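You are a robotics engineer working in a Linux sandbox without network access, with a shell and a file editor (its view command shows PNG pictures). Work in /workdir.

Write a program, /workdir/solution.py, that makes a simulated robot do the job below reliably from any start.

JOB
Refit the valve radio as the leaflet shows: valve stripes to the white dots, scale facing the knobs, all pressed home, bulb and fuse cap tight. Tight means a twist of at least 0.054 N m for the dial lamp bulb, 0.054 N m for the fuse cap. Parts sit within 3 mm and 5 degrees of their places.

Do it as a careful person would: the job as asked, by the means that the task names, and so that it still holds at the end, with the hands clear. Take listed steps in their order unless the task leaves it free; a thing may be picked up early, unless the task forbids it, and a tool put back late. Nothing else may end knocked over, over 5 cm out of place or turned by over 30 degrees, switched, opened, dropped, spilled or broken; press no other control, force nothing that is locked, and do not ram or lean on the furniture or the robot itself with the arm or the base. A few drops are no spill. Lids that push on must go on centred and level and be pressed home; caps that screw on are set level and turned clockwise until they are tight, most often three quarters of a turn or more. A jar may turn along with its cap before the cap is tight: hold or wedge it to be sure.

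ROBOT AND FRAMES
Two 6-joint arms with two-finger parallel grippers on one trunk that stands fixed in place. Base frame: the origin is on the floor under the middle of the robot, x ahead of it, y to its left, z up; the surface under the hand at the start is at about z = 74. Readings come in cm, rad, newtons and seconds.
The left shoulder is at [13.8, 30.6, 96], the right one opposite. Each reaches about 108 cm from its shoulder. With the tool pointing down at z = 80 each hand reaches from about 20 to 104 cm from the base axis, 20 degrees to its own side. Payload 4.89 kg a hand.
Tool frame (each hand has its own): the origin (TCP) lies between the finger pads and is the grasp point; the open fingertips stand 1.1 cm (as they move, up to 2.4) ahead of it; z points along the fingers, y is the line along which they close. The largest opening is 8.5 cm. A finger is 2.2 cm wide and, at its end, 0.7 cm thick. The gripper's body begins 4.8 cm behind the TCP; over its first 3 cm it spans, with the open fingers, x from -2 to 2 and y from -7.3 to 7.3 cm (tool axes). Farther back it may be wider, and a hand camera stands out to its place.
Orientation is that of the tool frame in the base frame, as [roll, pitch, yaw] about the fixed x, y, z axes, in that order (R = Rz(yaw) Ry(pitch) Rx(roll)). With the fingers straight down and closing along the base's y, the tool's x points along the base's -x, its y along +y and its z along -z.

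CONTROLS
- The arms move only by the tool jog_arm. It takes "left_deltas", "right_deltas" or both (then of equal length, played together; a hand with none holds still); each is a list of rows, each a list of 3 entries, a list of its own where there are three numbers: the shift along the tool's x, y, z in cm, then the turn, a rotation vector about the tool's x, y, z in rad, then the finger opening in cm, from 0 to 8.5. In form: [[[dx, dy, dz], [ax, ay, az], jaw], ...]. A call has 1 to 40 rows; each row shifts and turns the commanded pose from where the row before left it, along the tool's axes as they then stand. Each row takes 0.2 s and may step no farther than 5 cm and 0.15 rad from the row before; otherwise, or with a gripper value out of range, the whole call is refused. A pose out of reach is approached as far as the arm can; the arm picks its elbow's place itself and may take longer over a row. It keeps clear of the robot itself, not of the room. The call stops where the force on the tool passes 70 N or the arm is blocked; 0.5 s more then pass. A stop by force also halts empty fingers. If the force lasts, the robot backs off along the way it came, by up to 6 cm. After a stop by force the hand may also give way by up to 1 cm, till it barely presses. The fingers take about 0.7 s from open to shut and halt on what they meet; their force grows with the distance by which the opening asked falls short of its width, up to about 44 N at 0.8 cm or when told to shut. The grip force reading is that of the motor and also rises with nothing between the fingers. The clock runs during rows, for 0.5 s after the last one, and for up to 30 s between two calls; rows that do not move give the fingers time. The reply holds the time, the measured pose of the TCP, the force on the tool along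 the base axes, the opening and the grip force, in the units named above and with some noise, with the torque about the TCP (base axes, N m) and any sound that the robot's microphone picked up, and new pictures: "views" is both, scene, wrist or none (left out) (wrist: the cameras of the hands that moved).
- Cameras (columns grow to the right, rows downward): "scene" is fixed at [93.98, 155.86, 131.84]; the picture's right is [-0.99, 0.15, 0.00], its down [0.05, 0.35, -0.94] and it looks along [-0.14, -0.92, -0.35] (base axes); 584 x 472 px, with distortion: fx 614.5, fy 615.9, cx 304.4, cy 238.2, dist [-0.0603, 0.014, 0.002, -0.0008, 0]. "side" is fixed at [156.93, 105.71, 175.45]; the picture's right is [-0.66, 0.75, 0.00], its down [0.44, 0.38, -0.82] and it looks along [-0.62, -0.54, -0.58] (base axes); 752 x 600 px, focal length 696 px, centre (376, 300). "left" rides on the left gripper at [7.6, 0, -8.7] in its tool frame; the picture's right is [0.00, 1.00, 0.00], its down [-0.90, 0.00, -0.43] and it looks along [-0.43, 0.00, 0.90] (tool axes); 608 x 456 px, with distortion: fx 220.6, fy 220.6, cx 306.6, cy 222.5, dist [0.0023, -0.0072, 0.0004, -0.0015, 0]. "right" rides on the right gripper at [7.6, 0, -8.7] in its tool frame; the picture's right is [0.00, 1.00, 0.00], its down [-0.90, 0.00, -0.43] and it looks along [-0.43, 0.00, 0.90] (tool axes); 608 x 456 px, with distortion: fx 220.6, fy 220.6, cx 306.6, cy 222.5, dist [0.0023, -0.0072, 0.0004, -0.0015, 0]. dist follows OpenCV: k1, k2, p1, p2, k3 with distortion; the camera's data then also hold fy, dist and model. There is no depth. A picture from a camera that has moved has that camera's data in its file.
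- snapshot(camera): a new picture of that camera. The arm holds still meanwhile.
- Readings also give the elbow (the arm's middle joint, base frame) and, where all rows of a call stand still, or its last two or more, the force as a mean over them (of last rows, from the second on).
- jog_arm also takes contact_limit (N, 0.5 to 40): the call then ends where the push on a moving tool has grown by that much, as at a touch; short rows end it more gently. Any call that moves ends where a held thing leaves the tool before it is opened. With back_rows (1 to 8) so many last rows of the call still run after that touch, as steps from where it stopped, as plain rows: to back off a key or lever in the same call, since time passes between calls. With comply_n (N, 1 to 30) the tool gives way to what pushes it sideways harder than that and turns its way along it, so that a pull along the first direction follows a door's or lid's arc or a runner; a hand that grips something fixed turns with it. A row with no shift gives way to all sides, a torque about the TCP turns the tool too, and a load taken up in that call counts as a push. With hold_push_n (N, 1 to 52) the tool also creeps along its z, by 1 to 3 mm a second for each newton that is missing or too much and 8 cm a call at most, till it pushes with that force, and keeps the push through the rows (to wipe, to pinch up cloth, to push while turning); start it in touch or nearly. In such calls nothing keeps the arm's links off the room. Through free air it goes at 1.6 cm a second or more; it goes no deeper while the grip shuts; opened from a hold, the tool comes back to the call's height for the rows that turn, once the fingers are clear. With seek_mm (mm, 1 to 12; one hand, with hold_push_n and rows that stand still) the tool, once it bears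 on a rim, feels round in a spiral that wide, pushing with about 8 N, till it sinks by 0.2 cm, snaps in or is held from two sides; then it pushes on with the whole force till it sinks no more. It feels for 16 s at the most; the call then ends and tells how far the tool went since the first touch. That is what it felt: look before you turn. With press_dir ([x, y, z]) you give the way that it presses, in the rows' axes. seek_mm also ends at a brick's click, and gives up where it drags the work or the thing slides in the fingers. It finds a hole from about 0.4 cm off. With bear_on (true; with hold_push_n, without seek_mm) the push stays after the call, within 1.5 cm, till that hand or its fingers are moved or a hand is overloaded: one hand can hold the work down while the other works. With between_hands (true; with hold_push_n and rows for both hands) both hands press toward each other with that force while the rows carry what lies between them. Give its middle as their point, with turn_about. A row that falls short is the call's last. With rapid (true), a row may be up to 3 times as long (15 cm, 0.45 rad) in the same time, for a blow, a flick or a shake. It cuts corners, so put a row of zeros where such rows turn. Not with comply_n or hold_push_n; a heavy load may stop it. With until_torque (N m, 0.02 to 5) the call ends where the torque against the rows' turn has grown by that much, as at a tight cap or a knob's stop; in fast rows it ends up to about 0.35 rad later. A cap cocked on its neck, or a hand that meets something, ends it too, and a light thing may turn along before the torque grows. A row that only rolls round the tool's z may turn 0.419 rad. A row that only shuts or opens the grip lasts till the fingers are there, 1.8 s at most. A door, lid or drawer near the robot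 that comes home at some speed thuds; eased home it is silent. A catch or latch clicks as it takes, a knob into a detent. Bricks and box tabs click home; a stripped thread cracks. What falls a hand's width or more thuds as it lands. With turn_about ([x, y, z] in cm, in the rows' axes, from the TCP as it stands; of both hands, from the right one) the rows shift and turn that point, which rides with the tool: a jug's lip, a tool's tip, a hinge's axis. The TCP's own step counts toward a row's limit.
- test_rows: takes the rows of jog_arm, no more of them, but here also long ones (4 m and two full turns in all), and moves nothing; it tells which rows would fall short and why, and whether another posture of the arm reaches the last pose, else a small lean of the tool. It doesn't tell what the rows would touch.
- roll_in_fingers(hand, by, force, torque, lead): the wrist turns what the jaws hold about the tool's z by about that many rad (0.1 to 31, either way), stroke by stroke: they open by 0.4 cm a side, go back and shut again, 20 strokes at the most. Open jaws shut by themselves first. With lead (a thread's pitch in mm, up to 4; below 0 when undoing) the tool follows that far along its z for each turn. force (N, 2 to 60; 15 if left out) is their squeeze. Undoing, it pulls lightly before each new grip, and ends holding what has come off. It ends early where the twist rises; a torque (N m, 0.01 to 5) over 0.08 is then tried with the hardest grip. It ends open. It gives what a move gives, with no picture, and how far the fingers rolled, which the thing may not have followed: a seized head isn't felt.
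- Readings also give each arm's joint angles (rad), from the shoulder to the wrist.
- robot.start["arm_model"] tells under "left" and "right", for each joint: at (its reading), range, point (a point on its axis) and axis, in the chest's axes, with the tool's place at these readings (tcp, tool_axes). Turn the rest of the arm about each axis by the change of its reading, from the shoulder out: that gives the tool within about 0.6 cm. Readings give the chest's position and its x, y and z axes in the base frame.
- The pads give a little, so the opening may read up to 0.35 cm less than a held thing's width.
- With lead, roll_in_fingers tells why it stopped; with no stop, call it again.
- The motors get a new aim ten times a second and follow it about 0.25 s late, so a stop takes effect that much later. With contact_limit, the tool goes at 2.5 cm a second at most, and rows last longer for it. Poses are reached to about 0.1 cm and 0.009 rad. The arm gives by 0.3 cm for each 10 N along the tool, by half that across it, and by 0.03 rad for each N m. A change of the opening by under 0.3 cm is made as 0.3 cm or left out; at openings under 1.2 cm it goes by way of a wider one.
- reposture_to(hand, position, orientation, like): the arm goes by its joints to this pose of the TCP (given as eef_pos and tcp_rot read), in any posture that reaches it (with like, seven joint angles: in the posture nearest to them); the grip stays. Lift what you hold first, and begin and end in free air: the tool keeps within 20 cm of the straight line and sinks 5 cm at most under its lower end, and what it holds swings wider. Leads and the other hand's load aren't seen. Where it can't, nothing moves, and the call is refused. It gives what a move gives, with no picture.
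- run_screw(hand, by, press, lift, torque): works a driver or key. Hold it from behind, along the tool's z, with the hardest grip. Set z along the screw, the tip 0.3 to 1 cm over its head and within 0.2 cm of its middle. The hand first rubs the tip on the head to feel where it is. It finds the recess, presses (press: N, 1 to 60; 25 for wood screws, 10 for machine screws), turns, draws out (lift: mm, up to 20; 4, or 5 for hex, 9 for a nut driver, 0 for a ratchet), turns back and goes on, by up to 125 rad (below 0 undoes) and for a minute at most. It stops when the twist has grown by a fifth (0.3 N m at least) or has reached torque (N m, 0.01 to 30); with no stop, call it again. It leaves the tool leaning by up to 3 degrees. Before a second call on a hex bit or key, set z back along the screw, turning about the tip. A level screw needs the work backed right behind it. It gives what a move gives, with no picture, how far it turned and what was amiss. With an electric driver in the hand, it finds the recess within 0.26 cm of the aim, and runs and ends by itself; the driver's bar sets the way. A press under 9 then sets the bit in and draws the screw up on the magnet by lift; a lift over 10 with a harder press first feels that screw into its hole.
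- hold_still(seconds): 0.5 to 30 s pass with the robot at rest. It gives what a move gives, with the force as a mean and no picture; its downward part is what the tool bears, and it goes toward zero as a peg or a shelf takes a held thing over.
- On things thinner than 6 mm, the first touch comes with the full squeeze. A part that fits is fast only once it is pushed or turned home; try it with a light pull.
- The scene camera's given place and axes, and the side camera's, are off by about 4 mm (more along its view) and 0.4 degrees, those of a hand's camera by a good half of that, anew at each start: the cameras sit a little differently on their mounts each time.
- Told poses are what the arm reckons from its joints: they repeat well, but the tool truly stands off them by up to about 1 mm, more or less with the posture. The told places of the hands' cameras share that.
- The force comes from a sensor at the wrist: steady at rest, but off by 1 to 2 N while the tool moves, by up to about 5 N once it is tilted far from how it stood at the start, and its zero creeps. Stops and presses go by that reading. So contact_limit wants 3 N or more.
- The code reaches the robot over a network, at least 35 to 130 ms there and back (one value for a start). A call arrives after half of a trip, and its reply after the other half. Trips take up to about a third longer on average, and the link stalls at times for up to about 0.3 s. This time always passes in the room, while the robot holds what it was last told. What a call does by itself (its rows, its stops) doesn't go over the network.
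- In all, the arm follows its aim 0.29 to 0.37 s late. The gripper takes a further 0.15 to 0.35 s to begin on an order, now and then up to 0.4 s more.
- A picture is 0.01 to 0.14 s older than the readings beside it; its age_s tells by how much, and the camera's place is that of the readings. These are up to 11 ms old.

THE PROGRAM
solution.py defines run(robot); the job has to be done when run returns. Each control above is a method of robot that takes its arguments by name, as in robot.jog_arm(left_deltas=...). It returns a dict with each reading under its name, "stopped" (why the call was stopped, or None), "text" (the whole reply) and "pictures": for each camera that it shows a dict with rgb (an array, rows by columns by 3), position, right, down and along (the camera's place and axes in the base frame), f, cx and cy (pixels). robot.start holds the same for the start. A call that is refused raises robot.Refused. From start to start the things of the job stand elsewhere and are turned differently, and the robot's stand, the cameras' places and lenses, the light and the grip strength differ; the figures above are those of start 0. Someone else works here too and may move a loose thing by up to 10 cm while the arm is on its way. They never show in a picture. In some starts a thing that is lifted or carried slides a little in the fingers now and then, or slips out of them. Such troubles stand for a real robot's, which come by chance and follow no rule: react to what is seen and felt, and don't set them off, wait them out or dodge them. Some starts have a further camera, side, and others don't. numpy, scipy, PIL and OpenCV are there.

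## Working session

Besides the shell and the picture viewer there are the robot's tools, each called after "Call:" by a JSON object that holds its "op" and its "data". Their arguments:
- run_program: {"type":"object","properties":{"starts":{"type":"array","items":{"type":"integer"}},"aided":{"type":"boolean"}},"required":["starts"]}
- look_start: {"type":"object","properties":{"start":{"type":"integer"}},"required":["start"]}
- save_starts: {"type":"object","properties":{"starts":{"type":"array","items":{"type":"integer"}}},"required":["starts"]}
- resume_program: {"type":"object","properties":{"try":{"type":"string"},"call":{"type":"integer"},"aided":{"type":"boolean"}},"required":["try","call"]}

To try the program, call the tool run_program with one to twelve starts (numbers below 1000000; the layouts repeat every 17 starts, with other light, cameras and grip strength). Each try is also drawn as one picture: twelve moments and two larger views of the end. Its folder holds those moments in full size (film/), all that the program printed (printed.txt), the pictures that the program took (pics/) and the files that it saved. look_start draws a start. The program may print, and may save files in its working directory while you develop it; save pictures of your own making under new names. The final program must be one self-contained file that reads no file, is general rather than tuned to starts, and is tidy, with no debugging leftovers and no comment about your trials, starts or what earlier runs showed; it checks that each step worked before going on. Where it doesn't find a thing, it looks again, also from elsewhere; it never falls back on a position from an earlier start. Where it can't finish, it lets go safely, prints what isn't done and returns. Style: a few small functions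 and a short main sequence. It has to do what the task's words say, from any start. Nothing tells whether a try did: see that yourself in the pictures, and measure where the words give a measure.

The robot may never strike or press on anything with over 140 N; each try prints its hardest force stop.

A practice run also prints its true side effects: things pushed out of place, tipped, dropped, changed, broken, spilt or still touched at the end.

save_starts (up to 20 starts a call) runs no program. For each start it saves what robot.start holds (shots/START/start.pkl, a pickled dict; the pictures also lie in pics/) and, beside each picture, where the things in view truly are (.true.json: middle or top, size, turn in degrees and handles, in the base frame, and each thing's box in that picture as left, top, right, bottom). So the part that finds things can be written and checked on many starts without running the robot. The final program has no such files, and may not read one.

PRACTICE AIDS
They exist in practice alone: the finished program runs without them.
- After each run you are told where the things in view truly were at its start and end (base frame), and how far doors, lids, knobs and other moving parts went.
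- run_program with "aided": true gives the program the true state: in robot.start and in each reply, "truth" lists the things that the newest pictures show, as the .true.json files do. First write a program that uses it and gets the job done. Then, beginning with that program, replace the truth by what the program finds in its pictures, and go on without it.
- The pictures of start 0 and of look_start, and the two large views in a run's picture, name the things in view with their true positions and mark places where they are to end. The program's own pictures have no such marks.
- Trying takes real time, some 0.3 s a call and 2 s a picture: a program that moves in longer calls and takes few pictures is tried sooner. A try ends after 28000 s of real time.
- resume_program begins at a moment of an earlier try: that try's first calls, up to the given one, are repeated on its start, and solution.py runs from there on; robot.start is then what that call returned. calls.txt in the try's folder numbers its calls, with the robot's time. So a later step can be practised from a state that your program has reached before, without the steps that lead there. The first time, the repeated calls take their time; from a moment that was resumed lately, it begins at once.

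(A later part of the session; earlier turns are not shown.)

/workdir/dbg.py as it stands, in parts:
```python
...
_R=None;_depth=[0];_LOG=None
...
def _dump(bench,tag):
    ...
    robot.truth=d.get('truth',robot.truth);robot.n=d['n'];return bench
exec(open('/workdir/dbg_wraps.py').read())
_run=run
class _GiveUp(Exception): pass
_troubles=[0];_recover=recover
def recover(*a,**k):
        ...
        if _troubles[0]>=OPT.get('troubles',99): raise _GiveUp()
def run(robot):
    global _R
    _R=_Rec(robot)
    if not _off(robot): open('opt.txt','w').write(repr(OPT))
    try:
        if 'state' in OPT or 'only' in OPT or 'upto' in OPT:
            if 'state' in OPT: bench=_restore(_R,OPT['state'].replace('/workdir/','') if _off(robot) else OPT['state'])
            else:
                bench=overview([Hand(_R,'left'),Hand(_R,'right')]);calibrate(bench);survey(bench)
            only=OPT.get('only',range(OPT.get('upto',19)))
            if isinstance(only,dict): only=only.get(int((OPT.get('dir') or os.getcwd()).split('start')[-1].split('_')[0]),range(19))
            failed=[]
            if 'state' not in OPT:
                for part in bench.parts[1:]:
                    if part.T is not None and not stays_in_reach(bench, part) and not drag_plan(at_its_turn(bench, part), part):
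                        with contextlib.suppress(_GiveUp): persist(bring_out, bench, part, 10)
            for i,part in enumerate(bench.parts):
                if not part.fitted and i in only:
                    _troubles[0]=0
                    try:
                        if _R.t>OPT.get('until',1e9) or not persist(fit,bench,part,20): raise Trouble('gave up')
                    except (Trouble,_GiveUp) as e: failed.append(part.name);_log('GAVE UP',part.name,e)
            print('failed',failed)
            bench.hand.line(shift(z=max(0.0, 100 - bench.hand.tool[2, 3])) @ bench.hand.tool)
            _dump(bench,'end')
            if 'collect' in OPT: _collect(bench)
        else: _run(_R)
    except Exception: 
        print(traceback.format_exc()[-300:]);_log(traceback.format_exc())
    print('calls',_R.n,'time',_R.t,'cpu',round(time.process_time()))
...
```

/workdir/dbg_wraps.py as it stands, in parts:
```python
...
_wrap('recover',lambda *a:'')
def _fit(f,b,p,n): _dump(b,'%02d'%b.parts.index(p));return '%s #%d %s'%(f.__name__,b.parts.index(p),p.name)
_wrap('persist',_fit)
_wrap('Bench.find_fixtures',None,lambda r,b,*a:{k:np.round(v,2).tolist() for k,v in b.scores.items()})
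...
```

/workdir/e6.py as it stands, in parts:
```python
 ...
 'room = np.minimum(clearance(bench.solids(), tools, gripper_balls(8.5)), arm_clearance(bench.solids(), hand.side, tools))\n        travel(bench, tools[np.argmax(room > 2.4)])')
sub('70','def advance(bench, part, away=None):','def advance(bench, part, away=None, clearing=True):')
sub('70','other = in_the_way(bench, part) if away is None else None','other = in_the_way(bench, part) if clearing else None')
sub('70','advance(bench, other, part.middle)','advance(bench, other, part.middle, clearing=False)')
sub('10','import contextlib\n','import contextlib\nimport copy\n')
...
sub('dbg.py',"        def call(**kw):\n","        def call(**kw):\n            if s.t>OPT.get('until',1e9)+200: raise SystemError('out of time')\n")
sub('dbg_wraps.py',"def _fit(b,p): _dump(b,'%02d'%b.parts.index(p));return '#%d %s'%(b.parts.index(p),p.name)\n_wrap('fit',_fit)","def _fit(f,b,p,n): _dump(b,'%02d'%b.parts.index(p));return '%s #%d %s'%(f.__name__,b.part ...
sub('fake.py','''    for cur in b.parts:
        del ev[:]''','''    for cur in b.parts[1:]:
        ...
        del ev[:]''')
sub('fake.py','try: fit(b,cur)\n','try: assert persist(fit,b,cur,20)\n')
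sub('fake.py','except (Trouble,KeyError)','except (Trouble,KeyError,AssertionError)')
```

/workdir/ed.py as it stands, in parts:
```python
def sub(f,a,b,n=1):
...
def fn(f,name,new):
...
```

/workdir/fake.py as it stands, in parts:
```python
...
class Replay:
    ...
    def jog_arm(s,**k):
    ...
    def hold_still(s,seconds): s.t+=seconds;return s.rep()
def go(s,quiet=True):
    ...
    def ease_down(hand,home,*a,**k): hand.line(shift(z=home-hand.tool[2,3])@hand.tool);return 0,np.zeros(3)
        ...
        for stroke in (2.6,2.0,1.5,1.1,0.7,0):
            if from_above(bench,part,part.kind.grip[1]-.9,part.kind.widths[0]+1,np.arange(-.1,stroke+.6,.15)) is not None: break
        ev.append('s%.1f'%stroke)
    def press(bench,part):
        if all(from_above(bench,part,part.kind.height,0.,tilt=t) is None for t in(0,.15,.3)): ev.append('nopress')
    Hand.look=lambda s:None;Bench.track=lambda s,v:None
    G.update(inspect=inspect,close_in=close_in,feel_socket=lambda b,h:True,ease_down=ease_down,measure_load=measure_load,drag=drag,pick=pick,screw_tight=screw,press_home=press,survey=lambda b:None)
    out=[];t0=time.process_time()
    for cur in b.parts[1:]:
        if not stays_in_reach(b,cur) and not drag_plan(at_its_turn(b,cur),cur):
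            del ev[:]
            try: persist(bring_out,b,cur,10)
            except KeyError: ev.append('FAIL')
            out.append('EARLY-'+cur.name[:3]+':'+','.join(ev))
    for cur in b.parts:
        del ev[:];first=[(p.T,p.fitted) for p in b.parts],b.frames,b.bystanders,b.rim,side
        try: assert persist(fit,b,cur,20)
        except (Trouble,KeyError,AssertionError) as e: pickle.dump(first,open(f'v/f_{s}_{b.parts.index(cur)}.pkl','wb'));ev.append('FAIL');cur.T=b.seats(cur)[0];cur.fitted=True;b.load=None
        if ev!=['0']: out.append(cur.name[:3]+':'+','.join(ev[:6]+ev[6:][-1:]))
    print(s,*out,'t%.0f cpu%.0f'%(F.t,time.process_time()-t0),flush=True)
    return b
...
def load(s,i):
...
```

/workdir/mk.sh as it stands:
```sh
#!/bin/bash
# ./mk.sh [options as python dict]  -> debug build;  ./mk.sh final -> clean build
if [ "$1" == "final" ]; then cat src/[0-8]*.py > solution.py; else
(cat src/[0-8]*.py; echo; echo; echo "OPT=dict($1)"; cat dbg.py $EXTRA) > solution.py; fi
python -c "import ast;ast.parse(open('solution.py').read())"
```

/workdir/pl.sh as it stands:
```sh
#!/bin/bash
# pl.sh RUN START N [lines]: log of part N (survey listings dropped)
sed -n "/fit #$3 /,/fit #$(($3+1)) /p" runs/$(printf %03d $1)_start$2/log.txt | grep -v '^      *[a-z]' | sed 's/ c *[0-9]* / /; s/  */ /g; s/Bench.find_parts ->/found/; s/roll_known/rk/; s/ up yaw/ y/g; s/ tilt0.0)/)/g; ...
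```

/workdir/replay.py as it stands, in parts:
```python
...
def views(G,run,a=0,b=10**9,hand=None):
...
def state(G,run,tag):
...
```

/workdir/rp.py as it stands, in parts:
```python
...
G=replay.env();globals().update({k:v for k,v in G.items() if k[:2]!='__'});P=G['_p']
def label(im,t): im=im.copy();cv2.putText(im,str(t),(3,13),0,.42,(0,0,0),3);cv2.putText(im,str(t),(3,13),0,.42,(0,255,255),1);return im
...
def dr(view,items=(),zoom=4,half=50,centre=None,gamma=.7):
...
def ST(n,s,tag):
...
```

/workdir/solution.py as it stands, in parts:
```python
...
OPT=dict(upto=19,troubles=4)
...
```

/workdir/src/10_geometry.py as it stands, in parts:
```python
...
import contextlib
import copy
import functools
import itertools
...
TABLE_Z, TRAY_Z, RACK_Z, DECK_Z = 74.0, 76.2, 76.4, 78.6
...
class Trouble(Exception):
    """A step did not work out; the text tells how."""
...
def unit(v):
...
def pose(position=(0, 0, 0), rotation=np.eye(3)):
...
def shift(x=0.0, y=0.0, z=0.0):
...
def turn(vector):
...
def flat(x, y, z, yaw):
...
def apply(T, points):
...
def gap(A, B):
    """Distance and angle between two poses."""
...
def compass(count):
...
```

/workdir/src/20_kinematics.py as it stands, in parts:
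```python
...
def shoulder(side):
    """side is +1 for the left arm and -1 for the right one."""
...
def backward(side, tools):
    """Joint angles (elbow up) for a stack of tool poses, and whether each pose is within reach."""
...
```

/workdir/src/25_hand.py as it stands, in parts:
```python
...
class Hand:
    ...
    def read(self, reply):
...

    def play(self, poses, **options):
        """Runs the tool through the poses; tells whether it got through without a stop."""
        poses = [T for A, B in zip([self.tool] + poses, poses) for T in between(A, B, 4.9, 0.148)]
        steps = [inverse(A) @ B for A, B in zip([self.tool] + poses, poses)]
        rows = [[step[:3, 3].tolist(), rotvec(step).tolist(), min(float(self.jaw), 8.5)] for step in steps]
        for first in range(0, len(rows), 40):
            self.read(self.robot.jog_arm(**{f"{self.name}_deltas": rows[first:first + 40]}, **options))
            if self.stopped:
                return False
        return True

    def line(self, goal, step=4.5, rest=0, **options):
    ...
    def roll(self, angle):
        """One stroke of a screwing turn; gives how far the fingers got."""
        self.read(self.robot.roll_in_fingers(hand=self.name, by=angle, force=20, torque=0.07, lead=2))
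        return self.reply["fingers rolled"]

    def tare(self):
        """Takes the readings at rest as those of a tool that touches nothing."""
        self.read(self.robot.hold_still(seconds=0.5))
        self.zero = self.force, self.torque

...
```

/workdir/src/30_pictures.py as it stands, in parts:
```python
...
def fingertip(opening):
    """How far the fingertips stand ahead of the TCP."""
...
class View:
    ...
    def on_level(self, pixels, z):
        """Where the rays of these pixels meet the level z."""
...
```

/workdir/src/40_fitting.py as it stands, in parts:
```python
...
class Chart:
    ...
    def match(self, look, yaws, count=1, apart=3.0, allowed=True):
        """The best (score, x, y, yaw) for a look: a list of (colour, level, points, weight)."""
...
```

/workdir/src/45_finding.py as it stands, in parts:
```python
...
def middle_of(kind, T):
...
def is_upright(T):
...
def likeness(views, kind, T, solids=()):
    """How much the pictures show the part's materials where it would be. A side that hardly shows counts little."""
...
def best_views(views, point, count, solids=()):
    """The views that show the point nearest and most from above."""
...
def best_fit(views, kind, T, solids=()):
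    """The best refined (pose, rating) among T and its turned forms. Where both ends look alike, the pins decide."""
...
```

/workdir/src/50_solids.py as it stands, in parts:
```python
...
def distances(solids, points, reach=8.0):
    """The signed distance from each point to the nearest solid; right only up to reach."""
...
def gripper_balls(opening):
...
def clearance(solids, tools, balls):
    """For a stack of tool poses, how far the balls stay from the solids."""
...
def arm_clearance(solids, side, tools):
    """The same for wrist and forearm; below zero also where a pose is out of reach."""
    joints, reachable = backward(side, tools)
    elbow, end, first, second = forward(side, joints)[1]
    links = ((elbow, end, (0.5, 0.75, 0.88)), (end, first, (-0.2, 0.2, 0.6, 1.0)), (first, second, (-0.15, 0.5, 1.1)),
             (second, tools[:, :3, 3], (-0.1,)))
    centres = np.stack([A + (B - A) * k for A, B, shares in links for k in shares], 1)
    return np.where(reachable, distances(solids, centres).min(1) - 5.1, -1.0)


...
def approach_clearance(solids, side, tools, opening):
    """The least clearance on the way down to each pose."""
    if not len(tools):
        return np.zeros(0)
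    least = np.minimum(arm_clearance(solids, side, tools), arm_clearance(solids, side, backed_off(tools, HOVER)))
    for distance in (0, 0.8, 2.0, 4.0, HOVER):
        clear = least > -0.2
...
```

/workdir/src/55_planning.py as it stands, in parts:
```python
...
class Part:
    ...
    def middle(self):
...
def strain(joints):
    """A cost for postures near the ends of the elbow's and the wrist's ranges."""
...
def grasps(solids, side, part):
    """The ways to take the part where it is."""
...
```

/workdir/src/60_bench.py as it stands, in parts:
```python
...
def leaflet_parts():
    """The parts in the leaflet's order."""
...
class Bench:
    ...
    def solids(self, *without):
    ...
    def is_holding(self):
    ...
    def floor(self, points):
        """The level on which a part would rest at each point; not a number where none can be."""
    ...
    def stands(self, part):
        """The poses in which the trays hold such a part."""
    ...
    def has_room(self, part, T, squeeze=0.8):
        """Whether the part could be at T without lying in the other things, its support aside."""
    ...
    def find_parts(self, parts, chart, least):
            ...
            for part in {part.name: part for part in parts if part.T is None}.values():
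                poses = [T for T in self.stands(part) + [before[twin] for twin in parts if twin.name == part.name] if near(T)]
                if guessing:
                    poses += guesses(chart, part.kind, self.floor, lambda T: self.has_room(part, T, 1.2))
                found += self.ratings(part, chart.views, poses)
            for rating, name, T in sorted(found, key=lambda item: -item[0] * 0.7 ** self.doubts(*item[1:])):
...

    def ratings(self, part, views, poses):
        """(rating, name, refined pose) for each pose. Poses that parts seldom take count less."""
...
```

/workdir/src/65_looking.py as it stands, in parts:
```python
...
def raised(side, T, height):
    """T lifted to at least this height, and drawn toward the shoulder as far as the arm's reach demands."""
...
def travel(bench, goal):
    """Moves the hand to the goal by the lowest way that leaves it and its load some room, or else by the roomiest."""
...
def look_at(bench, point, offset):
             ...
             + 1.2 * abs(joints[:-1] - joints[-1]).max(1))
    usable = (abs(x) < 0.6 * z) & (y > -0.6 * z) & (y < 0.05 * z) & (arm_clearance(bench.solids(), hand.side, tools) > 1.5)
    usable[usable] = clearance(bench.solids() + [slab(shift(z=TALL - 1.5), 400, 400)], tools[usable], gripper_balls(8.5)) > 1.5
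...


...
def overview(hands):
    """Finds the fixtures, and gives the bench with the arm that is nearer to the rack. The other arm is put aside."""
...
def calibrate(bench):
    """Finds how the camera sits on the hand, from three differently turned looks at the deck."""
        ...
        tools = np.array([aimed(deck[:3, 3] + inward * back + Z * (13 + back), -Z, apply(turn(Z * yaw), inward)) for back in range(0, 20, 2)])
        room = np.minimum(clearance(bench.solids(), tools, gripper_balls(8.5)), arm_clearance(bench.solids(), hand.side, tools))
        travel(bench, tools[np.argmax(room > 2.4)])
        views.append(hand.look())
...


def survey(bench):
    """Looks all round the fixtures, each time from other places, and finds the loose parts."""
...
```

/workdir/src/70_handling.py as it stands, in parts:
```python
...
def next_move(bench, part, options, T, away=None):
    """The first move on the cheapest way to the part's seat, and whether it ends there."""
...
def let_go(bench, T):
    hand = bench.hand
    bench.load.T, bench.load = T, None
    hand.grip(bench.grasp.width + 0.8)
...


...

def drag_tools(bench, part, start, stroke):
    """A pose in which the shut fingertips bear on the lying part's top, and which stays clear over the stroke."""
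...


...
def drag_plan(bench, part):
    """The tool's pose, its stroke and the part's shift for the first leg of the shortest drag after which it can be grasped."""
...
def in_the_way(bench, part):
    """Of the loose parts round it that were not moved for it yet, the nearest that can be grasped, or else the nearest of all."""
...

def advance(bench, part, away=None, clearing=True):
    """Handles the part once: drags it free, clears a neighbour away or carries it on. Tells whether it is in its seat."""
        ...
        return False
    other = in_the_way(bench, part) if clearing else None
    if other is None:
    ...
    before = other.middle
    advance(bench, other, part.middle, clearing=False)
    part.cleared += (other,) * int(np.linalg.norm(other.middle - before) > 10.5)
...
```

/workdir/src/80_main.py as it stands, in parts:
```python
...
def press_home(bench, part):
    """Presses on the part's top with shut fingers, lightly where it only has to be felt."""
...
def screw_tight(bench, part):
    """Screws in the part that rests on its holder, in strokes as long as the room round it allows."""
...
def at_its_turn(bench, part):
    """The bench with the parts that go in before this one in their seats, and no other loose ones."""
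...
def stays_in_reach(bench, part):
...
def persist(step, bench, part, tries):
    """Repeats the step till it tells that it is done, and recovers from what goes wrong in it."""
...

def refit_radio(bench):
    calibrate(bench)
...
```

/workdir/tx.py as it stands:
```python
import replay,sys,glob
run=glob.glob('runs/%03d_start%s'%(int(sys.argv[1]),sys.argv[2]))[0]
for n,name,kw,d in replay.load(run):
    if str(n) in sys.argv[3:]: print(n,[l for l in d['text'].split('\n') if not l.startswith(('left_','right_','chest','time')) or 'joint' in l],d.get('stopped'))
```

```bash
cd /workdir && python - <<'E'
from ed import *
sub('50','''    """The same for wrist and forearm; below zero also where a pose is out of reach."""''','''    """The same for wrist and forearm, whose room counts less; below zero also where a pose is out of reach."""''')
sub('50','distances(solids, centres).min(1) - 5.1, -1.0)','0.4 * (distances(solids, centres).min(1) - 4.6), -1.0)')
sub('65','(arm_clearance(bench.solids(), hand.side, tools) > 1.5)','(arm_clearance(bench.solids(), hand.side, tools) > 1.1)')
sub('65','room = np.minimum(clearance(bench.solids(), tools, gripper_balls(8.5)), arm_clearance(bench.solids(), hand.side, tools))\n        travel(bench, tools[np.argmax(room > 2.4)])',
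 'room = np.minimum(clearance(bench.solids(), tools, gripper_balls(8.5)) - 1.2, arm_clearance(bench.solids(), hand.side, tools))\n        travel(bench, tools[np.argmax(room > 1.2)])')
fn('70','drag_tools','''def drag_tool(bench, part, start, stroke):
    """A pose in which the shut fingertips bear on the lying part's top, and which stays clear over the stroke."""
    kind, side = part.kind, bench.hand.side
    point = apply(start, Z * (kind.height / 2 + (0.6 if len(kind.bands) < 2 else -0.6) * bool(kind.pins)))
    point[2] = 2 * point[2] - bench.floor(point)
    if not kind.square and abs(unit(stroke) @ start[:3, 2]) < 0.5:
        point -= unit(stroke) * min(0.5, np.linalg.norm(stroke) / 4)
    for tilts, yaws, near in (((0, 15, 30, 45), 24, 0.0), (range(20, 62, 2), 96, 0.7 * kind.square)):
        leans = [turn(Y * -np.radians(tilt)) @ turn(X * np.pi) @ shift(1.1 * (tilt > 0), 0, -fingertip(0)) @ turn(Z * camera)
                 for tilt in tilts for camera in (0, np.pi)]
        spot = point + near * unit((shoulder(side) - point) * (1, 1, 0))
        tools = (np.array([flat(*spot, yaw) for yaw in compass(yaws)])[:, None] @ leans).reshape(-1, 4, 4)
        for share in (0, 0.5, 1):
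            tools = tools[approach_clearance(bench.solids(part), side, shift(*stroke * share - 0.15 * Z) @ tools, 0.0) > 0]
        if len(tools):
            room = np.min([approach_clearance(bench.solids(part), side, shift(*stroke * share) @ tools, 0.0) for share in (0, 1)], 0)
            costs = np.arccos(-tools[:, 2, 2].clip(-1, 1)) + 0.3 * abs(tools[:, :3, 1] @ start[:3, 2]) + 2 * (0.5 - room).clip(0)
            return tools[(costs + strain(backward(side, tools)[0]) / 3).argmin()]
    return None
''')
sub('70','drag_tools(bench','drag_tool(bench')
sub('50','''    if not len(tools):
        return np.zeros(0)
''','''    if not len(tools):
        return np.zeros(0)
''')
E
cat > q1.py <<'E'
from fake import *
b,p=load(5,14);r=drag_plan(b,p)
n=sorted(int(f.split('_n')[-1][:-4]) for f in glob.glob('runs/031_start56/state_n*'))
for k in n:
    run,b=ST(31,56,'n%d'%k)
    if b.parts[13].fitted and not b.parts[14].fitted: break
p=b.parts[14]
for i in range(6):
    r=drag_plan(b,p)
    if not r: break
    print(np.degrees(np.arccos(-r[0][2,2])),approach_clearance(b.solids(p),-1,np.array([r[0],shift(*r[1])@r[0]]),0),backward(-1,np.array([r[0],shift(*r[1])@r[0]]))[0][:,2]);p.T=shift(*r[2])@p.T
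    o=grasps(b.solids(p),-1,p)
    if o and next_move(b,p,o,p.T)[0]: break
E
python q1.py 2>&1 | tail -42
```

```text
   0    0s c  2 drag_plan -> (array([-1.5 ,  0.04, -0.  ]), array([-1.5 ,  0.04, -0.  ]))
1099    0s c  9 drag_plan -> (array([-0.76,  0.24, -0.  ]), array([-0.76,  0.24, -0.  ]))
34.00000000000001 [0.4  0.34] [0.18 0.33]
1099    0s c  9 drag_plan -> (array([-0.89, -2.87,  0.  ]), array([-0.89, -2.87,  0.  ]))
34.00000000000001 [0.4  0.46] [0.16 0.33]
1099    0s c 10 next_move -> 1 options; tilt90 z1.7 x2.0 w3.40 sl0.4 c8.1 goal(70.11 -14.26 75.00 ax-77 el0) seat=False
```

```bash
cd /workdir && python - <<'E'
from ed import *
for f in ('at_its_turn','stays_in_reach','bring_out','refit_radio'): fn('80',f,'')
sub('10','import copy\n','')
sub('70','def advance(bench, part, away=None, clearing=True):','def advance(bench, part, away=None):')
sub('70','other = in_the_way(bench, part) if clearing else None','other = in_the_way(bench, part) if away is None else None')
sub('70','advance(bench, other, part.middle, clearing=False)','advance(bench, other, part.middle)')
fn('80','persist','')
fn('80','fit','''def make_fast(bench, part, snapped):
    if part.name in ("bulb", "fuse cap"):
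        screw_tight(bench, part)
    elif not snapped:
        press_home(bench, part)


def fit(bench, part):
    """Takes the part to its place step by step, and recovers from what goes wrong on the way."""
    troubles = 0
    for _ in range(20):
        try:
            if bench.load:
                recover(bench)
            snaps = bench.hand.snaps
            if advance(bench, part):
                make_fast(bench, part, bench.hand.snaps > snaps)
                part.fitted = True
                return
        except Trouble as trouble:
            print(f"{part.name}: {trouble}")
            troubles += 1
            with contextlib.suppress(Trouble):
                recover(bench)
                if troubles % 3 == 0:
                    survey(bench)
    raise Trouble(f"the {part.name} could not be fitted")


def withdraw(bench):
    """Sets down what the hand still holds, and lifts it clear."""
    hand = bench.hand
    if bench.is_holding():
        ease_down(hand, TABLE_Z, 3)
        let_go(bench, None)
    hand.line(raised(hand.side, hand.tool, 100))
''')
fn('80','run','''def run(robot):
    bench = None
    try:
        bench = overview([Hand(robot, "left"), Hand(robot, "right")])
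        calibrate(bench)
        survey(bench)
        for part in bench.parts:
            fit(bench, part)
    except Trouble as trouble:
        print(f"Stopped: {trouble}.")
    if bench:
        withdraw(bench)
    print("Not fitted:", ", ".join(part.name for part in (bench.parts if bench else leaflet_parts()) if not part.fitted) or "nothing")
''')
sub('25','''    def play(self, poses, **options):''','''    def order(self, control, **arguments):
        try:
            self.read(getattr(self.robot, control)(**arguments))
        except self.robot.Refused as refusal:
            raise Trouble(f"the robot refused a move ({refusal})") from refusal

    def play(self, poses, **options):''')
sub('25','''self.read(self.robot.jog_arm(**{f"{self.name}_deltas": rows[first:first + 40]}, **options))''','''self.order("jog_arm", **{f"{self.name}_deltas": rows[first:first + 40]}, **options)''')
sub('25','self.read(self.robot.roll_in_fingers(hand=self.name, by=angle, force=20, torque=0.07, lead=2))','self.order("roll_in_fingers", hand=self.name, by=angle, force=20, torque=0.07, lead=2)')
sub('25','self.read(self.robot.hold_still(seconds=0.5))','self.order("hold_still", seconds=0.5)')
sub('dbg.py','''            if 'state' not in OPT:
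                for part in bench.parts[1:]:
                    if part.T is not None and not stays_in_reach(bench, part) and not drag_plan(at_its_turn(bench, part), part):
                        with contextlib.suppress(_GiveUp): persist(bring_out, bench, part, 10)
''','')
sub('dbg.py',"if _R.t>OPT.get('until',1e9) or not persist(fit,bench,part,20): raise Trouble('gave up')","if _R.t>OPT.get('until',1e9): raise Trouble('late')\n                        fit(bench,part)")
sub('dbg.py',"class _GiveUp(Exception)","class _GiveUp(BaseException)")
sub('dbg.py',"            bench.hand.line(shift(z=max(0.0, 100 - bench.hand.tool[2, 3])) @ bench.hand.tool)\n","            withdraw(bench)\n")
sub('dbg_wraps.py',"def _fit(f,b,p,n): _dump(b,'%02d'%b.parts.index(p));return '%s #%d %s'%(f.__name__,b.parts.index(p),p.name)\n_wrap('persist',_fit)","def _fit(b,p): _dump(b,'%02d'%b.parts.index(p));return '#%d %s'%(b.parts.index(p),p.name)\n_wrap('fit',_fit)")
s=open('fake.py').read();i=s.index('    for cur in b.parts[1:]:');j=s.index('    for cur in b.parts:\n');open('fake.py','w').write((s[:i]+s[j:]).replace('assert persist(fit,b,cur,20)','fit(b,cur)'))
E
cat > sm.py <<'E'
"one line per part: time, #seeks, #picks, troubles"
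import sys,glob,re
for run in sorted(glob.glob('runs/%03d_start*'%int(sys.argv[1]))):
    if len(sys.argv)>2 and run.split('start')[-1] not in sys.argv[2:]: continue
    L=open(run+'/log.txt').read();out=[]
    for ch in re.split(r'(?m)^(?=.* fit #)',L)[1:]:
        nm=ch.split('fit #')[1].split('\n')[0];ts=re.findall(r'(?m)^ *\d+ +(\d+)s',ch)
        c=lambda k:ch.count(k)
        f=[('p',c('pick ->'),2),('d',c(' drag \n')+c(' drag  \n'),0),('x',c('feel_socket -> False'),0),('P',c('press_home '),0+('fuse'==nm.split(' ',1)[1])),('!',c('!!'),0),('S',c(' survey \n'),0),('w',c('in_the_way'),0),('e',c('ease_down')-2*c(' set_in ('),2)]
        s=''.join(k+str(v) for k,v,n in f if v>n)
        if s or int(ts[-1])-int(ts[0])>200: out.append(f'{nm.split()[0]}{nm.split()[1][:3]}:{s}/{int(ts[-1])-int(ts[0])}s')
    print(run[-3:].lstrip('rt'),'L%d'%(int(run.split('start')[-1])%17),*out,set(re.findall(r'heard: (.*)',L)) - {'snap'})
E
python sm.py 31
```

```text
56 L5 1sca:P1/105s 2coi:P1/144s 3coi:P1/89s 5bul:/292s 7out:p3/201s 8rec:p3/207s 10amp:p3d1/225s 14plu:S1w4/102s 15fus:/235s set()
57 L6 1sca:P1e4/125s 3coi:P1S1/193s 5bul:/285s 6det:S1/176s 8rec:p3d3S1/361s 9mix:p3d1/194s 10amp:p3/178s 14plu:d2/159s set()
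58 L7 1sca:P1/98s 2coi:P1/130s 3coi:d1P1/161s 4cap:p3/186s 5bul:p7S1w11/552s 8rec:p3/202s 10amp:p3/197s 12scr:!1S2/168s 13fus:p20!1/1379s set()
61 L10 1sca:P1/98s 2coi:P1/133s 3coi:P1/94s 4cap:p6d1!1/373s 5bul:/238s 6det:p3d3P1/360s 7out:P1!1/138s 8rec:p3/211s 10amp:p3/201s {'thud'}
```

```bash
cd /workdir && W=200 ./pl.sh 31 61 4 45 | grep -v 'found\|close_in\|ease_down'; W=200 ./pl.sh 31 57 3 30 | grep -v 'close_in'; W=200 ./pl.sh 31 57 6 12; W=200 ./pl.sh 31 58 12 16
```

```text
 306 496s fit #4 capacitor
 310 503s pin_roll -> 9 -> (108.05 43.02 75.53 ax-36 el0)
 310 503s inspect -> (108.05 43.02 75.53 ax-36 el0) rk True err[ 0.02 -0.03 0.03] tyaw-35.0 ttilt90
 310 503s next_move -> 29 options; tilt130 z1.6 x1.5 w3.06 sl0.7 c6.2 goal(50.40 18.46 75.53 ax84 el0) seat=False
 324 538s pick -> True open 3.08
 326 549s set_in ('(50.40 18.46 75.53 ax84 el0)', [0.0, 0.6, 2.2, 2.2])
 345 577s pin_roll -> -2 -> (50.51 18.51 75.53 ax84 el0)
 345 577s inspect -> (50.51 18.51 75.53 ax84 el0) rk True err[-0.03 0.02 -0.07] tyaw-5.0 ttilt90
 345 577s next_move -> 517 options; tilt30 z5.9 x0.8 w3.06 sl0.7 c0.9 goal(86.79 49.33 75.10 y105) seat=False
 358 602s pick -> True open 3.08
 360 607s measure_load -> dh [ 0.05 -0.01 0. ] [-0.04 -0.42 0. ] deck [-0.04 -0.11 0. ] err[ 0.03 -0.03 0.02] tyaw-160.0 ttilt0
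 360 607s set_in ('(86.73 49.35 75.10 y105)', [1.3, 1.7, 3.0, 3.0])
 387 643s inspect -> (86.64 49.35 75.10 y105) rk True err[-0.06 -0.05 0.03] tyaw-160.0 ttilt0
 387 643s next_move -> 1638 options; tilt0 z5.4 x0.0 w3.06 sl0.7 c-0.3 goal(83.91 24.69 77.35 y45) seat=True
 396 662s pick -> True open 3.04
 397 665s heard: thud
 397 665s !! travel the arm was stopped on its way (stopped in row 13 (left hand): the held thing left the tool; the commanded pose is now the measured one)
 407 680s pin_roll -> 22 -> (86.22 25.22 80.13 ax-120 el0)
 407 680s inspect -> (86.22 25.22 80.13 ax-120 el0) rk True err[-0.03 0.05 0.03] tyaw151.0 ttilt90
 407 680s next_move -> 0 options; None seat=True
 407 680s drag_plan -> (array([-1.39, 0.79, 0. ]), array([-0.69, 0.4 , 0. ]))
 407 680s drag 
 417 704s pin_roll -> 17 -> (84.71 26.04 80.13 ax-120 el0)
 417 704s inspect -> (84.71 26.04 80.13 ax-120 el0) rk True err[-0.03 -0.03 -0.07] tyaw151.0 ttilt90
 417 704s next_move -> 32 options; tilt90 z3.6 x2.1 w3.06 sl0.7 c6.4 goal(62.08 34.12 75.53 ax-150 el0) seat=False
 427 731s pick -> True open 3.08
 428 734s set_in ('(62.08 34.12 75.53 ax-150 el0)', [0.0, 0.6, 2.2, 2.2])
 447 760s pin_roll -> 0 -> (62.09 34.19 75.53 ax-149 el0)
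 226 364s fit #3 coil can
 230 374s found coil can (79.35 67.37 75.48 ax-136 el0) r0.53 err[-0.09 0.04 -0.02] tyaw44.0 ttilt90
 230 374s inspect -> (79.35 67.37 75.48 ax-136 el0) rk True err[-0.09 0.04 -0.02] tyaw44.0 ttilt90
 230 374s next_move -> 33 options; tilt90 z3.6 x3.4 w2.96 sl0.7 c4.3 goal(74.57 52.37 75.48 ax-166 el0) seat=False
 240 392s pick -> True open 3.0
 241 394s set_in ('(74.57 52.37 75.48 ax-166 el0)', [0.0, 0.6, 2.2, 2.2])
 254 409s ease_down -> height 0.02 lever [-1.54 1.54] at [71.12 51.53 78.88]
 255 410s ease_down -> height 0.02 lever [-0.71 0.71] at [71.11 51.53 78.88]
 261 420s found coil can None r0.53 
 261 420s survey 
 289 460s found coil can (74.62 52.40 75.48 ax-166 el0) r0.61 err[-0.05 -0. -0.02] tyaw14.0 ttilt90
 289 460s survey -> ({'deck': '(73.38 28.46 78.60 y-135)', 'rack': '(90.15 54.84 76.40 y-135)', 'tray': '(47.84 10.32 76.20 y-136)', 'leaflet': '(85.84 15.19 74.00 y-139)', 'spare': '(105.69 69.71 76.
 293 486s found coil can (74.67 52.42 75.48 ax-167 el0) r0.71 err[-0.02 0.04 -0.02] tyaw14.0 ttilt90
 293 486s inspect -> (74.67 52.42 75.48 ax-167 el0) rk True err[-0.02 0.04 -0.02] tyaw14.0 ttilt90
 293 486s next_move -> 84 options; tilt40 z4.6 x1.5 w2.96 sl0.7 c0.6 goal(70.70 18.41 77.35 y45) seat=True
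 304 506s pick -> True open 3.0
 306 512s measure_load -> dh [ 0.01 -0. 0. ] [-0.12 -0.19 -0. ] deck [-0.08 -0.06 0. ] err[ 0.05 -0.05 -0.03] tyaw135.0 ttilt0
 306 512s set_in ('(70.70 18.51 77.35 y45)', [1.25, 1.65, 8.0, 18.0])
 309 524s Hand.seek -> sunk 0.51 at [69.49 19.69 82.33] stopped in row 3 (left hand): it sank and bears ag
 309 524s feel_socket -> True H 0.38 (70.67 18.46 77.79 y45 tilt2.4)
 315 531s ease_down -> height 0.35 lever [ 0.73 -0.47] at [69.46 19.69 82.31]
 317 534s press_home 
 331 553s ease_down -> height 0.51 lever [ 0.53 -0.3 ] at [70.79 18.41 87.03]
 333 555s heard: snap
 335 557s ease_down -> height 0.09 lever [0.38 0. ] at [70.82 18.34 86.61]
 336 559s fit #4 capacitor
 522 955s fit #6 detector
 526 961s found detector (108.47 42.84 75.49 ax177 el-2) r0.59 err[ 0.04 0.02 -0.02] tyaw121.0 ttilt92
 526 961s inspect -> (108.47 42.84 75.49 ax177 el-2) rk False err[ 0.04 0.02 -0.02] tyaw121.0 ttilt92
 526 961s next_move -> 84 options; tilt60 z4.3 x1.5 w2.64 sl0.7 c3.4 goal(83.25 52.84 75.10 y75) seat=False
 528 970s close_in -> True (108.49 42.89 75.49 ax178 el-2) err[ 0.06 0.04 -0.02] tyaw121.0 ttilt92
 539 986s pick -> True open 2.88
 541 992s stripe_roll -> None
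 541 992s measure_load -> dh [ 0.03 0.02 -0.01] [0.29 0.01 0. ] deck [0. 0. 0.] err[-0.02 0.02 0.04] tyaw96.0 ttilt1
 541 992s set_in ('(83.29 52.84 75.10 y75)', [1.3, 1.7, 3.0, 3.0])
 561 1016s ease_down -> height 0.00 lever [1. 0.75] at [83.24 54.39 79.37]
 562 1017s ease_down -> height 0.00 lever [ 0.79 -0.53] at [83.24 54.39 79.37]
 568 1028s found detector None r0.59 
1231 2182s fit #12 screening can
1235 2191s found screening can None r0.38 
1235 2191s survey 
1263 2232s found bulb (46.64 1.10 74.62 ax118 el0) r0.78 
1263 2232s survey -> ({'deck': '(64.92 35.39 78.60 y135)', 'rack': '(90.06 61.81 76.40 y-135)', 'tray': '(49.27 15.89 76.20 y-141)', 'leaflet': '(85.00 16.30 74.00 y-136)', 'spare': '(105.59 76.67 76.
1267 2243s found screening can None r0.35 
1267 2243s survey 
1295 2282s found bulb (46.55 1.08 74.62 ax117 el0) r0.67 
1295 2282s survey -> ({'deck': '(64.92 35.39 78.60 y135)', 'rack': '(90.06 61.84 76.40 y-135)', 'tray': '(49.27 15.89 76.20 y-141)', 'leaflet': '(85.00 16.30 74.00 y-136)', 'spare': '(105.59 76.67 76.
1301 2299s found screening can (76.52 55.31 74.00 y-0) r0.40 err[-0.08 -0.09 0.05] tyaw-111.0 ttilt0
1301 2299s inspect -> (76.52 55.31 74.00 y-0) rk True err[-0.08 -0.09 0.05] tyaw-111.0 ttilt0
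1301 2299s next_move -> 1996 options; tilt0 z4.3 x0.0 w4.00 sl0.7 c-0.3 goal(61.06 40.75 78.65 y-15) seat=True
1303 2306s close_in -> True (76.50 55.37 74.00 y0) err[-0.1 -0.03 0.05] tyaw-111.0 ttilt0
1314 2322s pick -> True open 3.88
1316 2324s measure_load -> dh [ 0.01 -0.01 -0.02] [-0.06 -0.3 0. ] deck [-0.02 -0.14 0. ] err[-0.15 -0.01 -0.12] tyaw-126.0 ttilt0
1316 2324s set_in ('(61.19 40.85 78.65 y-15)', [1.0, 6.6, 8.0, 27.0])
```

```bash
cd /workdir && cat replay.py | head -60; grep -h -o 'find_parts -> [a-z ]*(.*) r[0-9.]*' runs/031_*/log.txt runs/029_*/log.txt | sed 's/find_parts -> //; s/ (.*\(up\|ax\).*) r/ \1 /' | python -c "
import sys,collections,numpy as np
d=collections.defaultdict(list)
for l in sys.stdin: *k,v=l.split();d[' '.join(k)].append(float(v))
for k in sorted(d): print(k,len(d[k]),np.percentile(d[k],[0,10,50,90]).round(2))"; grep -h -o 'find_parts -> [a-z ]*None' runs/031_*/log.txt runs/029_*/log.txt | sort | uniq -c
```

```text
"""python replay.py runs/NNN_startS [state tag] : replays recorded replies through the current code"""
import os,sys,pickle,glob,numpy as np,cv2
def load(run):
    out=[];f=open(run+'/log.pkl','rb')
    while 1:
        try: out.append(pickle.load(f))
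        except Exception: return out
def full(d): return dict(d,pictures={k:dict(p,rgb=cv2.imdecode(np.frombuffer(p['rgb'],'u1'),1)) for k,p in d['pictures'].items()})
class Diverged(Exception): pass
class Replay:
    offline=1
    class Refused(Exception): pass
    def __init__(s,run,n=0):
        s.L=load(run);s.start=full(s.L[0][3]);s.i=1
        if n: s.i=[i for i,e in enumerate(s.L) if e[0]>n][0]
    def __getattr__(s,name):
        def call(**kw):
            if s.i>=len(s.L) or s.L[s.i][1]!=name: raise Diverged(f'{s.i} wanted {name}')
            s.i+=1;return full(s.L[s.i-1][3])
        return call
def env(opt={}):
    G={'OPT':opt,'__name__':'sol'}
    for f in sorted(glob.glob(os.environ.get('SRC','/workdir/src')+'/[0-8]*.py'))+['/workdir/dbg.py']: exec(compile(open(f).read(),f,'exec'),G)
    return G
def views(G,run,a=0,b=10**9,hand=None):
    "{call: View} for the snapshots of a run"
    out={};last={}
    class H: mount=np.eye(4);grey=np.float32([106,101,91])
    for n,name,kw,d in load(run):
        if 'left_eef_pos' in d: last=d
        if a<=n<=b and name=='snapshot':
            for k,p in full(d)['pictures'].items():
                out[n]=G['View'](p,hand or H,G['pose'](last[k+'_eef_pos'],G['Rotation'].from_euler('xyz',last[k+'_tcp_rot']).as_matrix()),last[k+'_opening'])
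    return out
def state(G,run,tag):
    R=G['_Rec'](Replay(run));G['_R']=R;return G['_restore'](R,f'{run}/state_{tag}.pkl')
if __name__=='__main__':
    run=sys.argv[1];opt=eval(open(run+'/opt.txt').read());opt['dir']=run;n=0
    if len(sys.argv)>2: opt['state']=f'{run}/state_{sys.argv[2]}.pkl';n=pickle.load(open(opt['state'],'rb'))['n']
    env(opt)['run'](Replay(run,n))
aerial ax 5 [0.28 0.34 0.43 0.49]
aerial up 32 [0.68 0.75 0.83 0.87]
amplifier ax 26 [0.46 0.48 0.6  0.66]
amplifier up 14 [0.57 0.64 0.72 0.79]
bulb ax 37 [0.66 0.67 0.74 0.8 ]
capacitor ax 32 [0.62 0.73 0.88 0.92]
capacitor up 16 [0.86 0.88 0.92 0.93]
coil can ax 59 [0.4  0.45 0.62 0.71]
coil can up 7 [0.29 0.39 0.59 0.66]
detector ax 28 [0.55 0.59 0.68 0.78]
detector up 26 [0.44 0.58 0.73 0.79]
fuse cap ax 2 [0.65 0.65 0.66 0.66]
fuse cap up 16 [0.45 0.68 0.81 0.86]
fuse up 40 [0.47 0.5  0.6  0.91]
knob up 46 [0.58 0.66 0.76 0.82]
mixer ax 31 [0.6  0.67 0.73 0.8 ]
mixer up 14 [0.7  0.85 0.9  0.93]
output ax 32 [0.51 0.55 0.69 0.77]
output up 15 [0.46 0.51 0.68 0.74]
plug ax 32 [0.49 0.61 0.78 0.83]
plug up 3 [0.77 0.79 0.86 0.88]
rectifier ax 34 [0.45 0.47 0.59 0.68]
rectifier up 19 [0.47 0.48 0.6  0.72]
scale up 16 [0.49 0.62 0.7  0.82]
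screening can up 32 [0.4  0.44 0.57 0.66]
     12 find_parts -> aerial None
      4 find_parts -> amplifier None
      9 find_parts -> coil can None
      1 find_parts -> detector None
      2 find_parts -> fuse cap None
      2 find_parts -> rectifier None
      3 find_parts -> screening can None
```

```bash
cd /workdir && cat > q2.py <<'E'
"failed inspections: picture, share and likeness at the expected pose"
from rp import *
import re
ims=[];N=int(sys.argv[1])
for run in sorted(glob.glob('runs/%03d_start*'%N)):
    L=open(run+'/log.txt').read().split('\n');k=None
    for l in L:
        m=re.match(r' *(\d+).* inspect ([a-z ]+)$',l)
        if m: k,name=int(m[1]),m[2]
        m=re.match(r' *(\d+).*find_parts -> ([a-z ]+) None r[\d.]+ *$',l)
        if m and k is not None and int(m[1])-k<6 and m[2]==name:
            b=replay.state(G,run,'i%d'%k);V=list(replay.views(G,run,k+1,int(m[1]),b.hand).values())
            tr=[t for n,t in G['_R'].truth.items() if name.split()[0] in n]
            p=min((p for p in b.parts if p.name==name and not p.fitted and p.T is not None),key=lambda p:np.linalg.norm(p.middle[:2]-V[0].on_level([V[0].centre],75)[0][:2]))
            S=b.solids(p);T,r=best_fit(V,p.kind,p.T,S);lk=likeness(V,p.kind,T,S)
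            print(run[-2:],k,name,P(p.T),'->',P(T),'r%.2f like%.2f'%(r,lk),'room',b.has_room(p,T),[(t['centre'],t['tilt']) for t in tr],len(best_views(V,p.middle,3,S)))
            ims+=[label(dr(v,[(p.kind.pieces,T)],3,60,p.middle),f'{run[-2:]} {k} {name}') for v in V[:2]];k=None
while len(ims)%4: ims.append(ims[0]*0)
if ims: cv2.imwrite('v/a.png',np.vstack([np.hstack(ims[k:k+4]) for k in range(0,len(ims),4)]))
E
python q2.py 31 2>&1 | tail
```

```text
57 257 coil can (74.57 52.37 75.48 ax-166 el0) -> (74.61 52.43 75.48 ax-166 el0) r0.42 like0.66 room True [([75.2, 23.1, 80.8], 1), ([77.0, 65.0, 75.5], 90)] 2
57 564 detector (83.29 52.84 75.10 up yaw75 tilt0.0) -> (83.31 52.91 75.10 up yaw75 tilt0.0) r0.41 like0.47 room True [([83.2, 52.9, 81.9], 1)] 2
58 1231 screening can (76.55 55.39 74.00 up yaw30 tilt0.0) -> (76.50 55.35 74.00 up yaw30 tilt0.0) r0.42 like0.89 room True [([56.5, 45.5, 90.0], 1), ([76.6, 55.4, 77.3], 0)] 2
```

View /workdir/v/a.png

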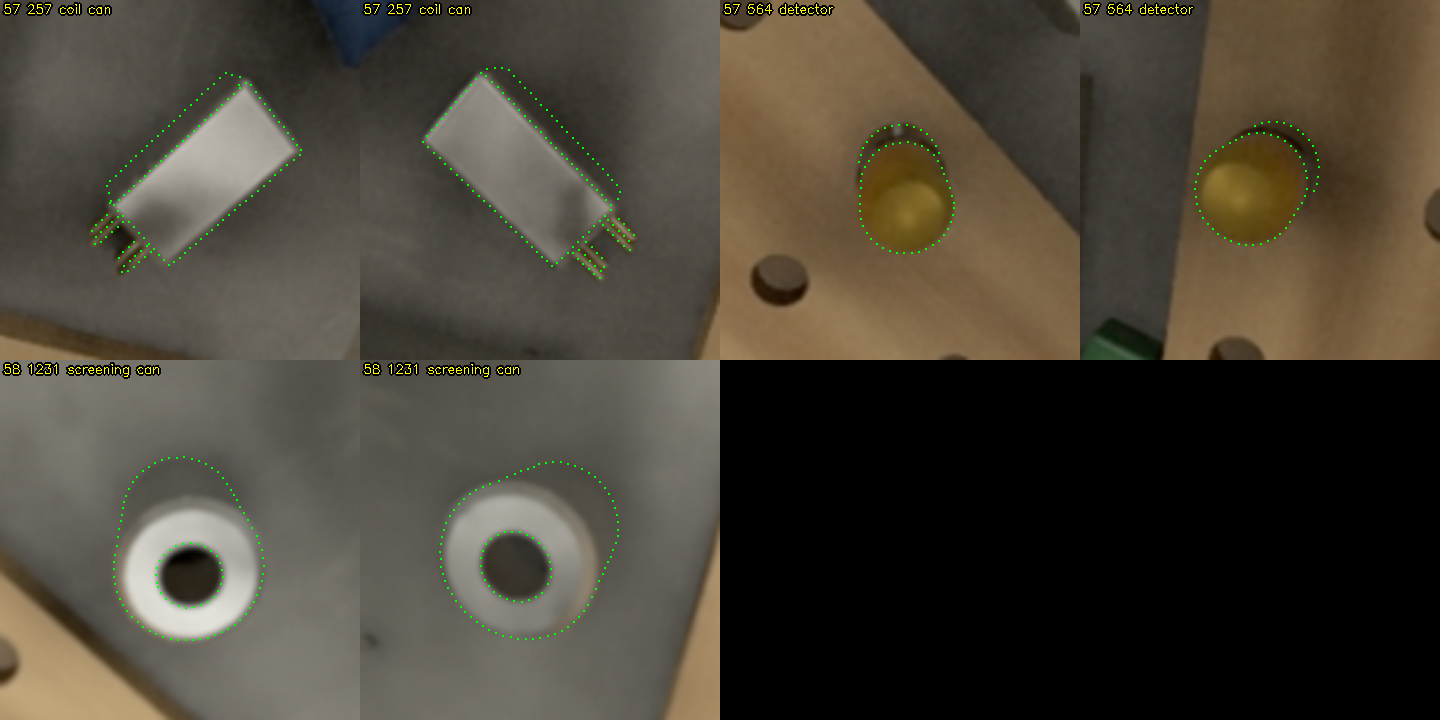

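```bash
cd /workdir && python - <<'E'
from ed import *
sub('60','''                poses = [T for T in self.stands(part) + [before[twin] for twin in parts if twin.name == part.name] if near(T)]
''','''                expected = [(before[twin], twin.rating) for twin in parts if twin.name == part.name and near(before[twin])]
                poses = [T for T in self.stands(part) if near(T)] + [T for T, _ in expected]
''')
sub('60','found += self.ratings(part, chart.views, poses)','found += self.ratings(part, chart.views, poses, expected)')
fn('60','.ratings','''    def ratings(self, part, views, poses, expected):
        """(rating, name, refined pose) for each pose. Poses that parts seldom take count less, and expected ones more."""
        found, solids = [], self.solids(part)
        for T, rating in (best_fit(views, part.kind, T, solids) for T in poses if self.has_room(part, T, 1.2)):
            if not any(gap(T, stand)[0] < 0.7 for stand in self.stands(part)):
                rating *= 0.95 if not is_upright(T) and self.floor(middle_of(part.kind, T)) == TABLE_Z else 0.8
            trust = max([0.2] + [trust for other, trust in expected if gap(T, other)[0] < 0.5 and T[:3, 2] @ other[:3, 2] > 0.98])
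            found.append((min(1.0, rating * (1 + 0.8 * (trust - 0.2))), part.name, T))
        return found
''')
sub('70','bench.load.T, bench.load = T, None','bench.load.T, bench.load.rating, bench.load = T, 1.0, None')
E
for s in 56 57 58 61; do W=200 ./pl.sh 31 $s 1 14 | grep 'ease_down\|snap\|press'; done; W=200 ./pl.sh 31 61 7 40 | grep -v 'close_in'
```

```text
 134 249s ease_down -> height -0.01 lever [11.67 0.42] at [ 68.5 -46.67 87.77]
 141 257s ease_down -> height -0.04 lever [0.25 0.18] at [ 68.49 -46.67 87.74]
 143 261s press_home 
 157 281s ease_down -> height -0.06 lever [-1.72 -0.07] at [ 68.99 -46.66 90.96]
 167 293s ease_down -> height -0.05 lever [-0.94 -0.22] at [ 68.96 -46.63 90.96]
 125 223s ease_down -> height 4.46 lever [-2.41 -3.1 ] at [78.25 19.25 91.89]
 136 235s ease_down -> height 4.51 lever [-4.17 -5.42] at [78.14 19.31 91.95]
 160 265s ease_down -> height -0.04 lever [-3.24 -3.51] at [78.33 19.44 87.4 ]
 168 274s ease_down -> height -0.05 lever [-0.99 -0.43] at [78.32 19.44 87.39]
 170 278s press_home 
 182 292s ease_down -> height -0.06 lever [-0.17 0. ] at [78.32 19.23 90.97]
 131 232s ease_down -> height 0.03 lever [-4.15 2.26] at [55.78 30.41 87.47]
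 137 238s ease_down -> height 0.03 lever [-0.25 -0.85] at [55.79 30.4 87.47]
 139 242s press_home 
 153 259s ease_down -> height -0.09 lever [0.45 0. ] at [55.78 30.4 90.94]
 163 271s ease_down -> height -0.10 lever [0.06 0.58] at [55.72 30.35 90.94]
 125 225s ease_down -> height 0.07 lever [ -1.67 -10.83] at [81.77 15.77 87.51]
 133 234s ease_down -> height 0.05 lever [-0.47 -0.61] at [81.75 15.78 87.49]
 135 238s press_home 
 147 253s ease_down -> height -0.03 lever [-0.22 -0.22] at [81.85 15.76 91.01]
 158 265s ease_down -> height -0.04 lever [-0.2 -0.48] at [81.83 15.75 90.99]
 820 1472s fit #7 output
 824 1481s found output (100.96 52.86 75.10 y-135) r0.68 err[-0.04 -0.04 0.03] tyaw-45.0 ttilt0
 826 1486s stripe_roll -> 356 -> (100.97 52.89 75.10 y-139)
 826 1486s inspect -> (100.97 52.89 75.10 y-139) rk True err[-0.03 -0.01 0.03] tyaw-45.0 ttilt0
 826 1486s next_move -> 577 options; tilt15 z6.1 x0.1 w2.94 sl0.7 c0.0 goal(80.58 30.44 77.35 y-135) seat=True
 839 1507s pick -> True open 2.88
 841 1511s stripe_roll -> 358 -> (80.61 30.53 80.55 y-137 tilt0.7)
 841 1511s measure_load -> dh [-0.04 -0.01 0.01] [-0.18 0.29 -2. ] deck [-0.02 -0.03 0. ] err[-0.12 -0.02 -0.02] tyaw-41.0 ttilt1
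 841 1511s set_in ('(80.57 30.48 77.35 y-135)', [1.25, 1.65, 8.0, 27.0])
 845 1533s Hand.seek -> sunk 0.07 at [80.57 30.42 84.44] 
 847 1543s Hand.seek -> sunk 0.31 at [80.69 30.57 84.13] stopped in row 3 (left hand): it sank and bears ag
 847 1543s feel_socket -> True H 0.73 (80.82 30.43 78.08 y-138 tilt1.3)
 858 1556s ease_down -> height 0.34 lever [ 0.52 -0.22] at [80.6 30.56 83.74]
 860 1559s press_home 
 862 1562s !! travel the arm was stopped on its way (stopped in row 4 (left hand): the held thing left the tool; the commanded pose is now the measured one)
 868 1571s found output (80.62 30.66 77.35 y-135) r0.46 err[ 0.02 0.16 -0.53] tyaw-45.0 ttilt1
 870 1573s stripe_roll -> 2 -> (80.60 30.52 77.35 y-133)
 870 1573s inspect -> (80.60 30.52 77.35 y-133) rk True err[ 0. 0.02 -0.53] tyaw-45.0 ttilt1
 870 1573s next_move -> 1441 options; tilt0 z6.0 x0.0 w2.94 sl0.7 c-0.2 goal(80.53 30.44 77.35 y-135) seat=True
 877 1588s pick -> True open 2.84
 879 1589s stripe_roll -> 358 -> (80.53 30.45 80.68 y-137 tilt0.4)
 879 1589s measure_load -> dh [-0.01 0.03 0.01] [ 0.15 0.02 -2. ] deck [-0.01 0.02 0. ] err[-0. -0.04 -0.39] tyaw-47.0 ttilt1
 879 1589s set_in ('(80.55 30.44 77.35 y-135)', [1.25, 1.65, 8.0, 27.0])
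 882 1603s Hand.seek -> sunk 0.36 at [80.56 30.27 83.41] stopped in row 3 (left hand): it sank and bears ag
 882 1603s feel_socket -> True H 0.09 (80.62 30.37 77.44 y-136 tilt1.1)
 887 1609s heard: snap
 888 1610s ease_down -> height -0.41 lever [ 0.28 -0.21] at [80.52 30.29 82.91]
 890 1613s fit #8 rectifier
```

```bash
cd /workdir && python fc.py 31 61 852 864 2>&1 | cut -c1-220; python tx.py 31 61 862 | cut -c1-300 | head -20; python fc.py 31 61 120 135 2>&1 | cut -c1-220
```

```text
862 ['left_joint angles: [-0.028, 0.684, 0.0, 1.288, 2.035, 1.566, -0.101]', 'right_joint angles: [-0.892, -0.747, 0.0, 2.002, 1.257, 1.571, -0.892]', "left joints allow a turn about the tool's z of: [2.967, -3.142]", 'stopped in row 4 (left hand): the held thing left the tool; the commanded pose is
```

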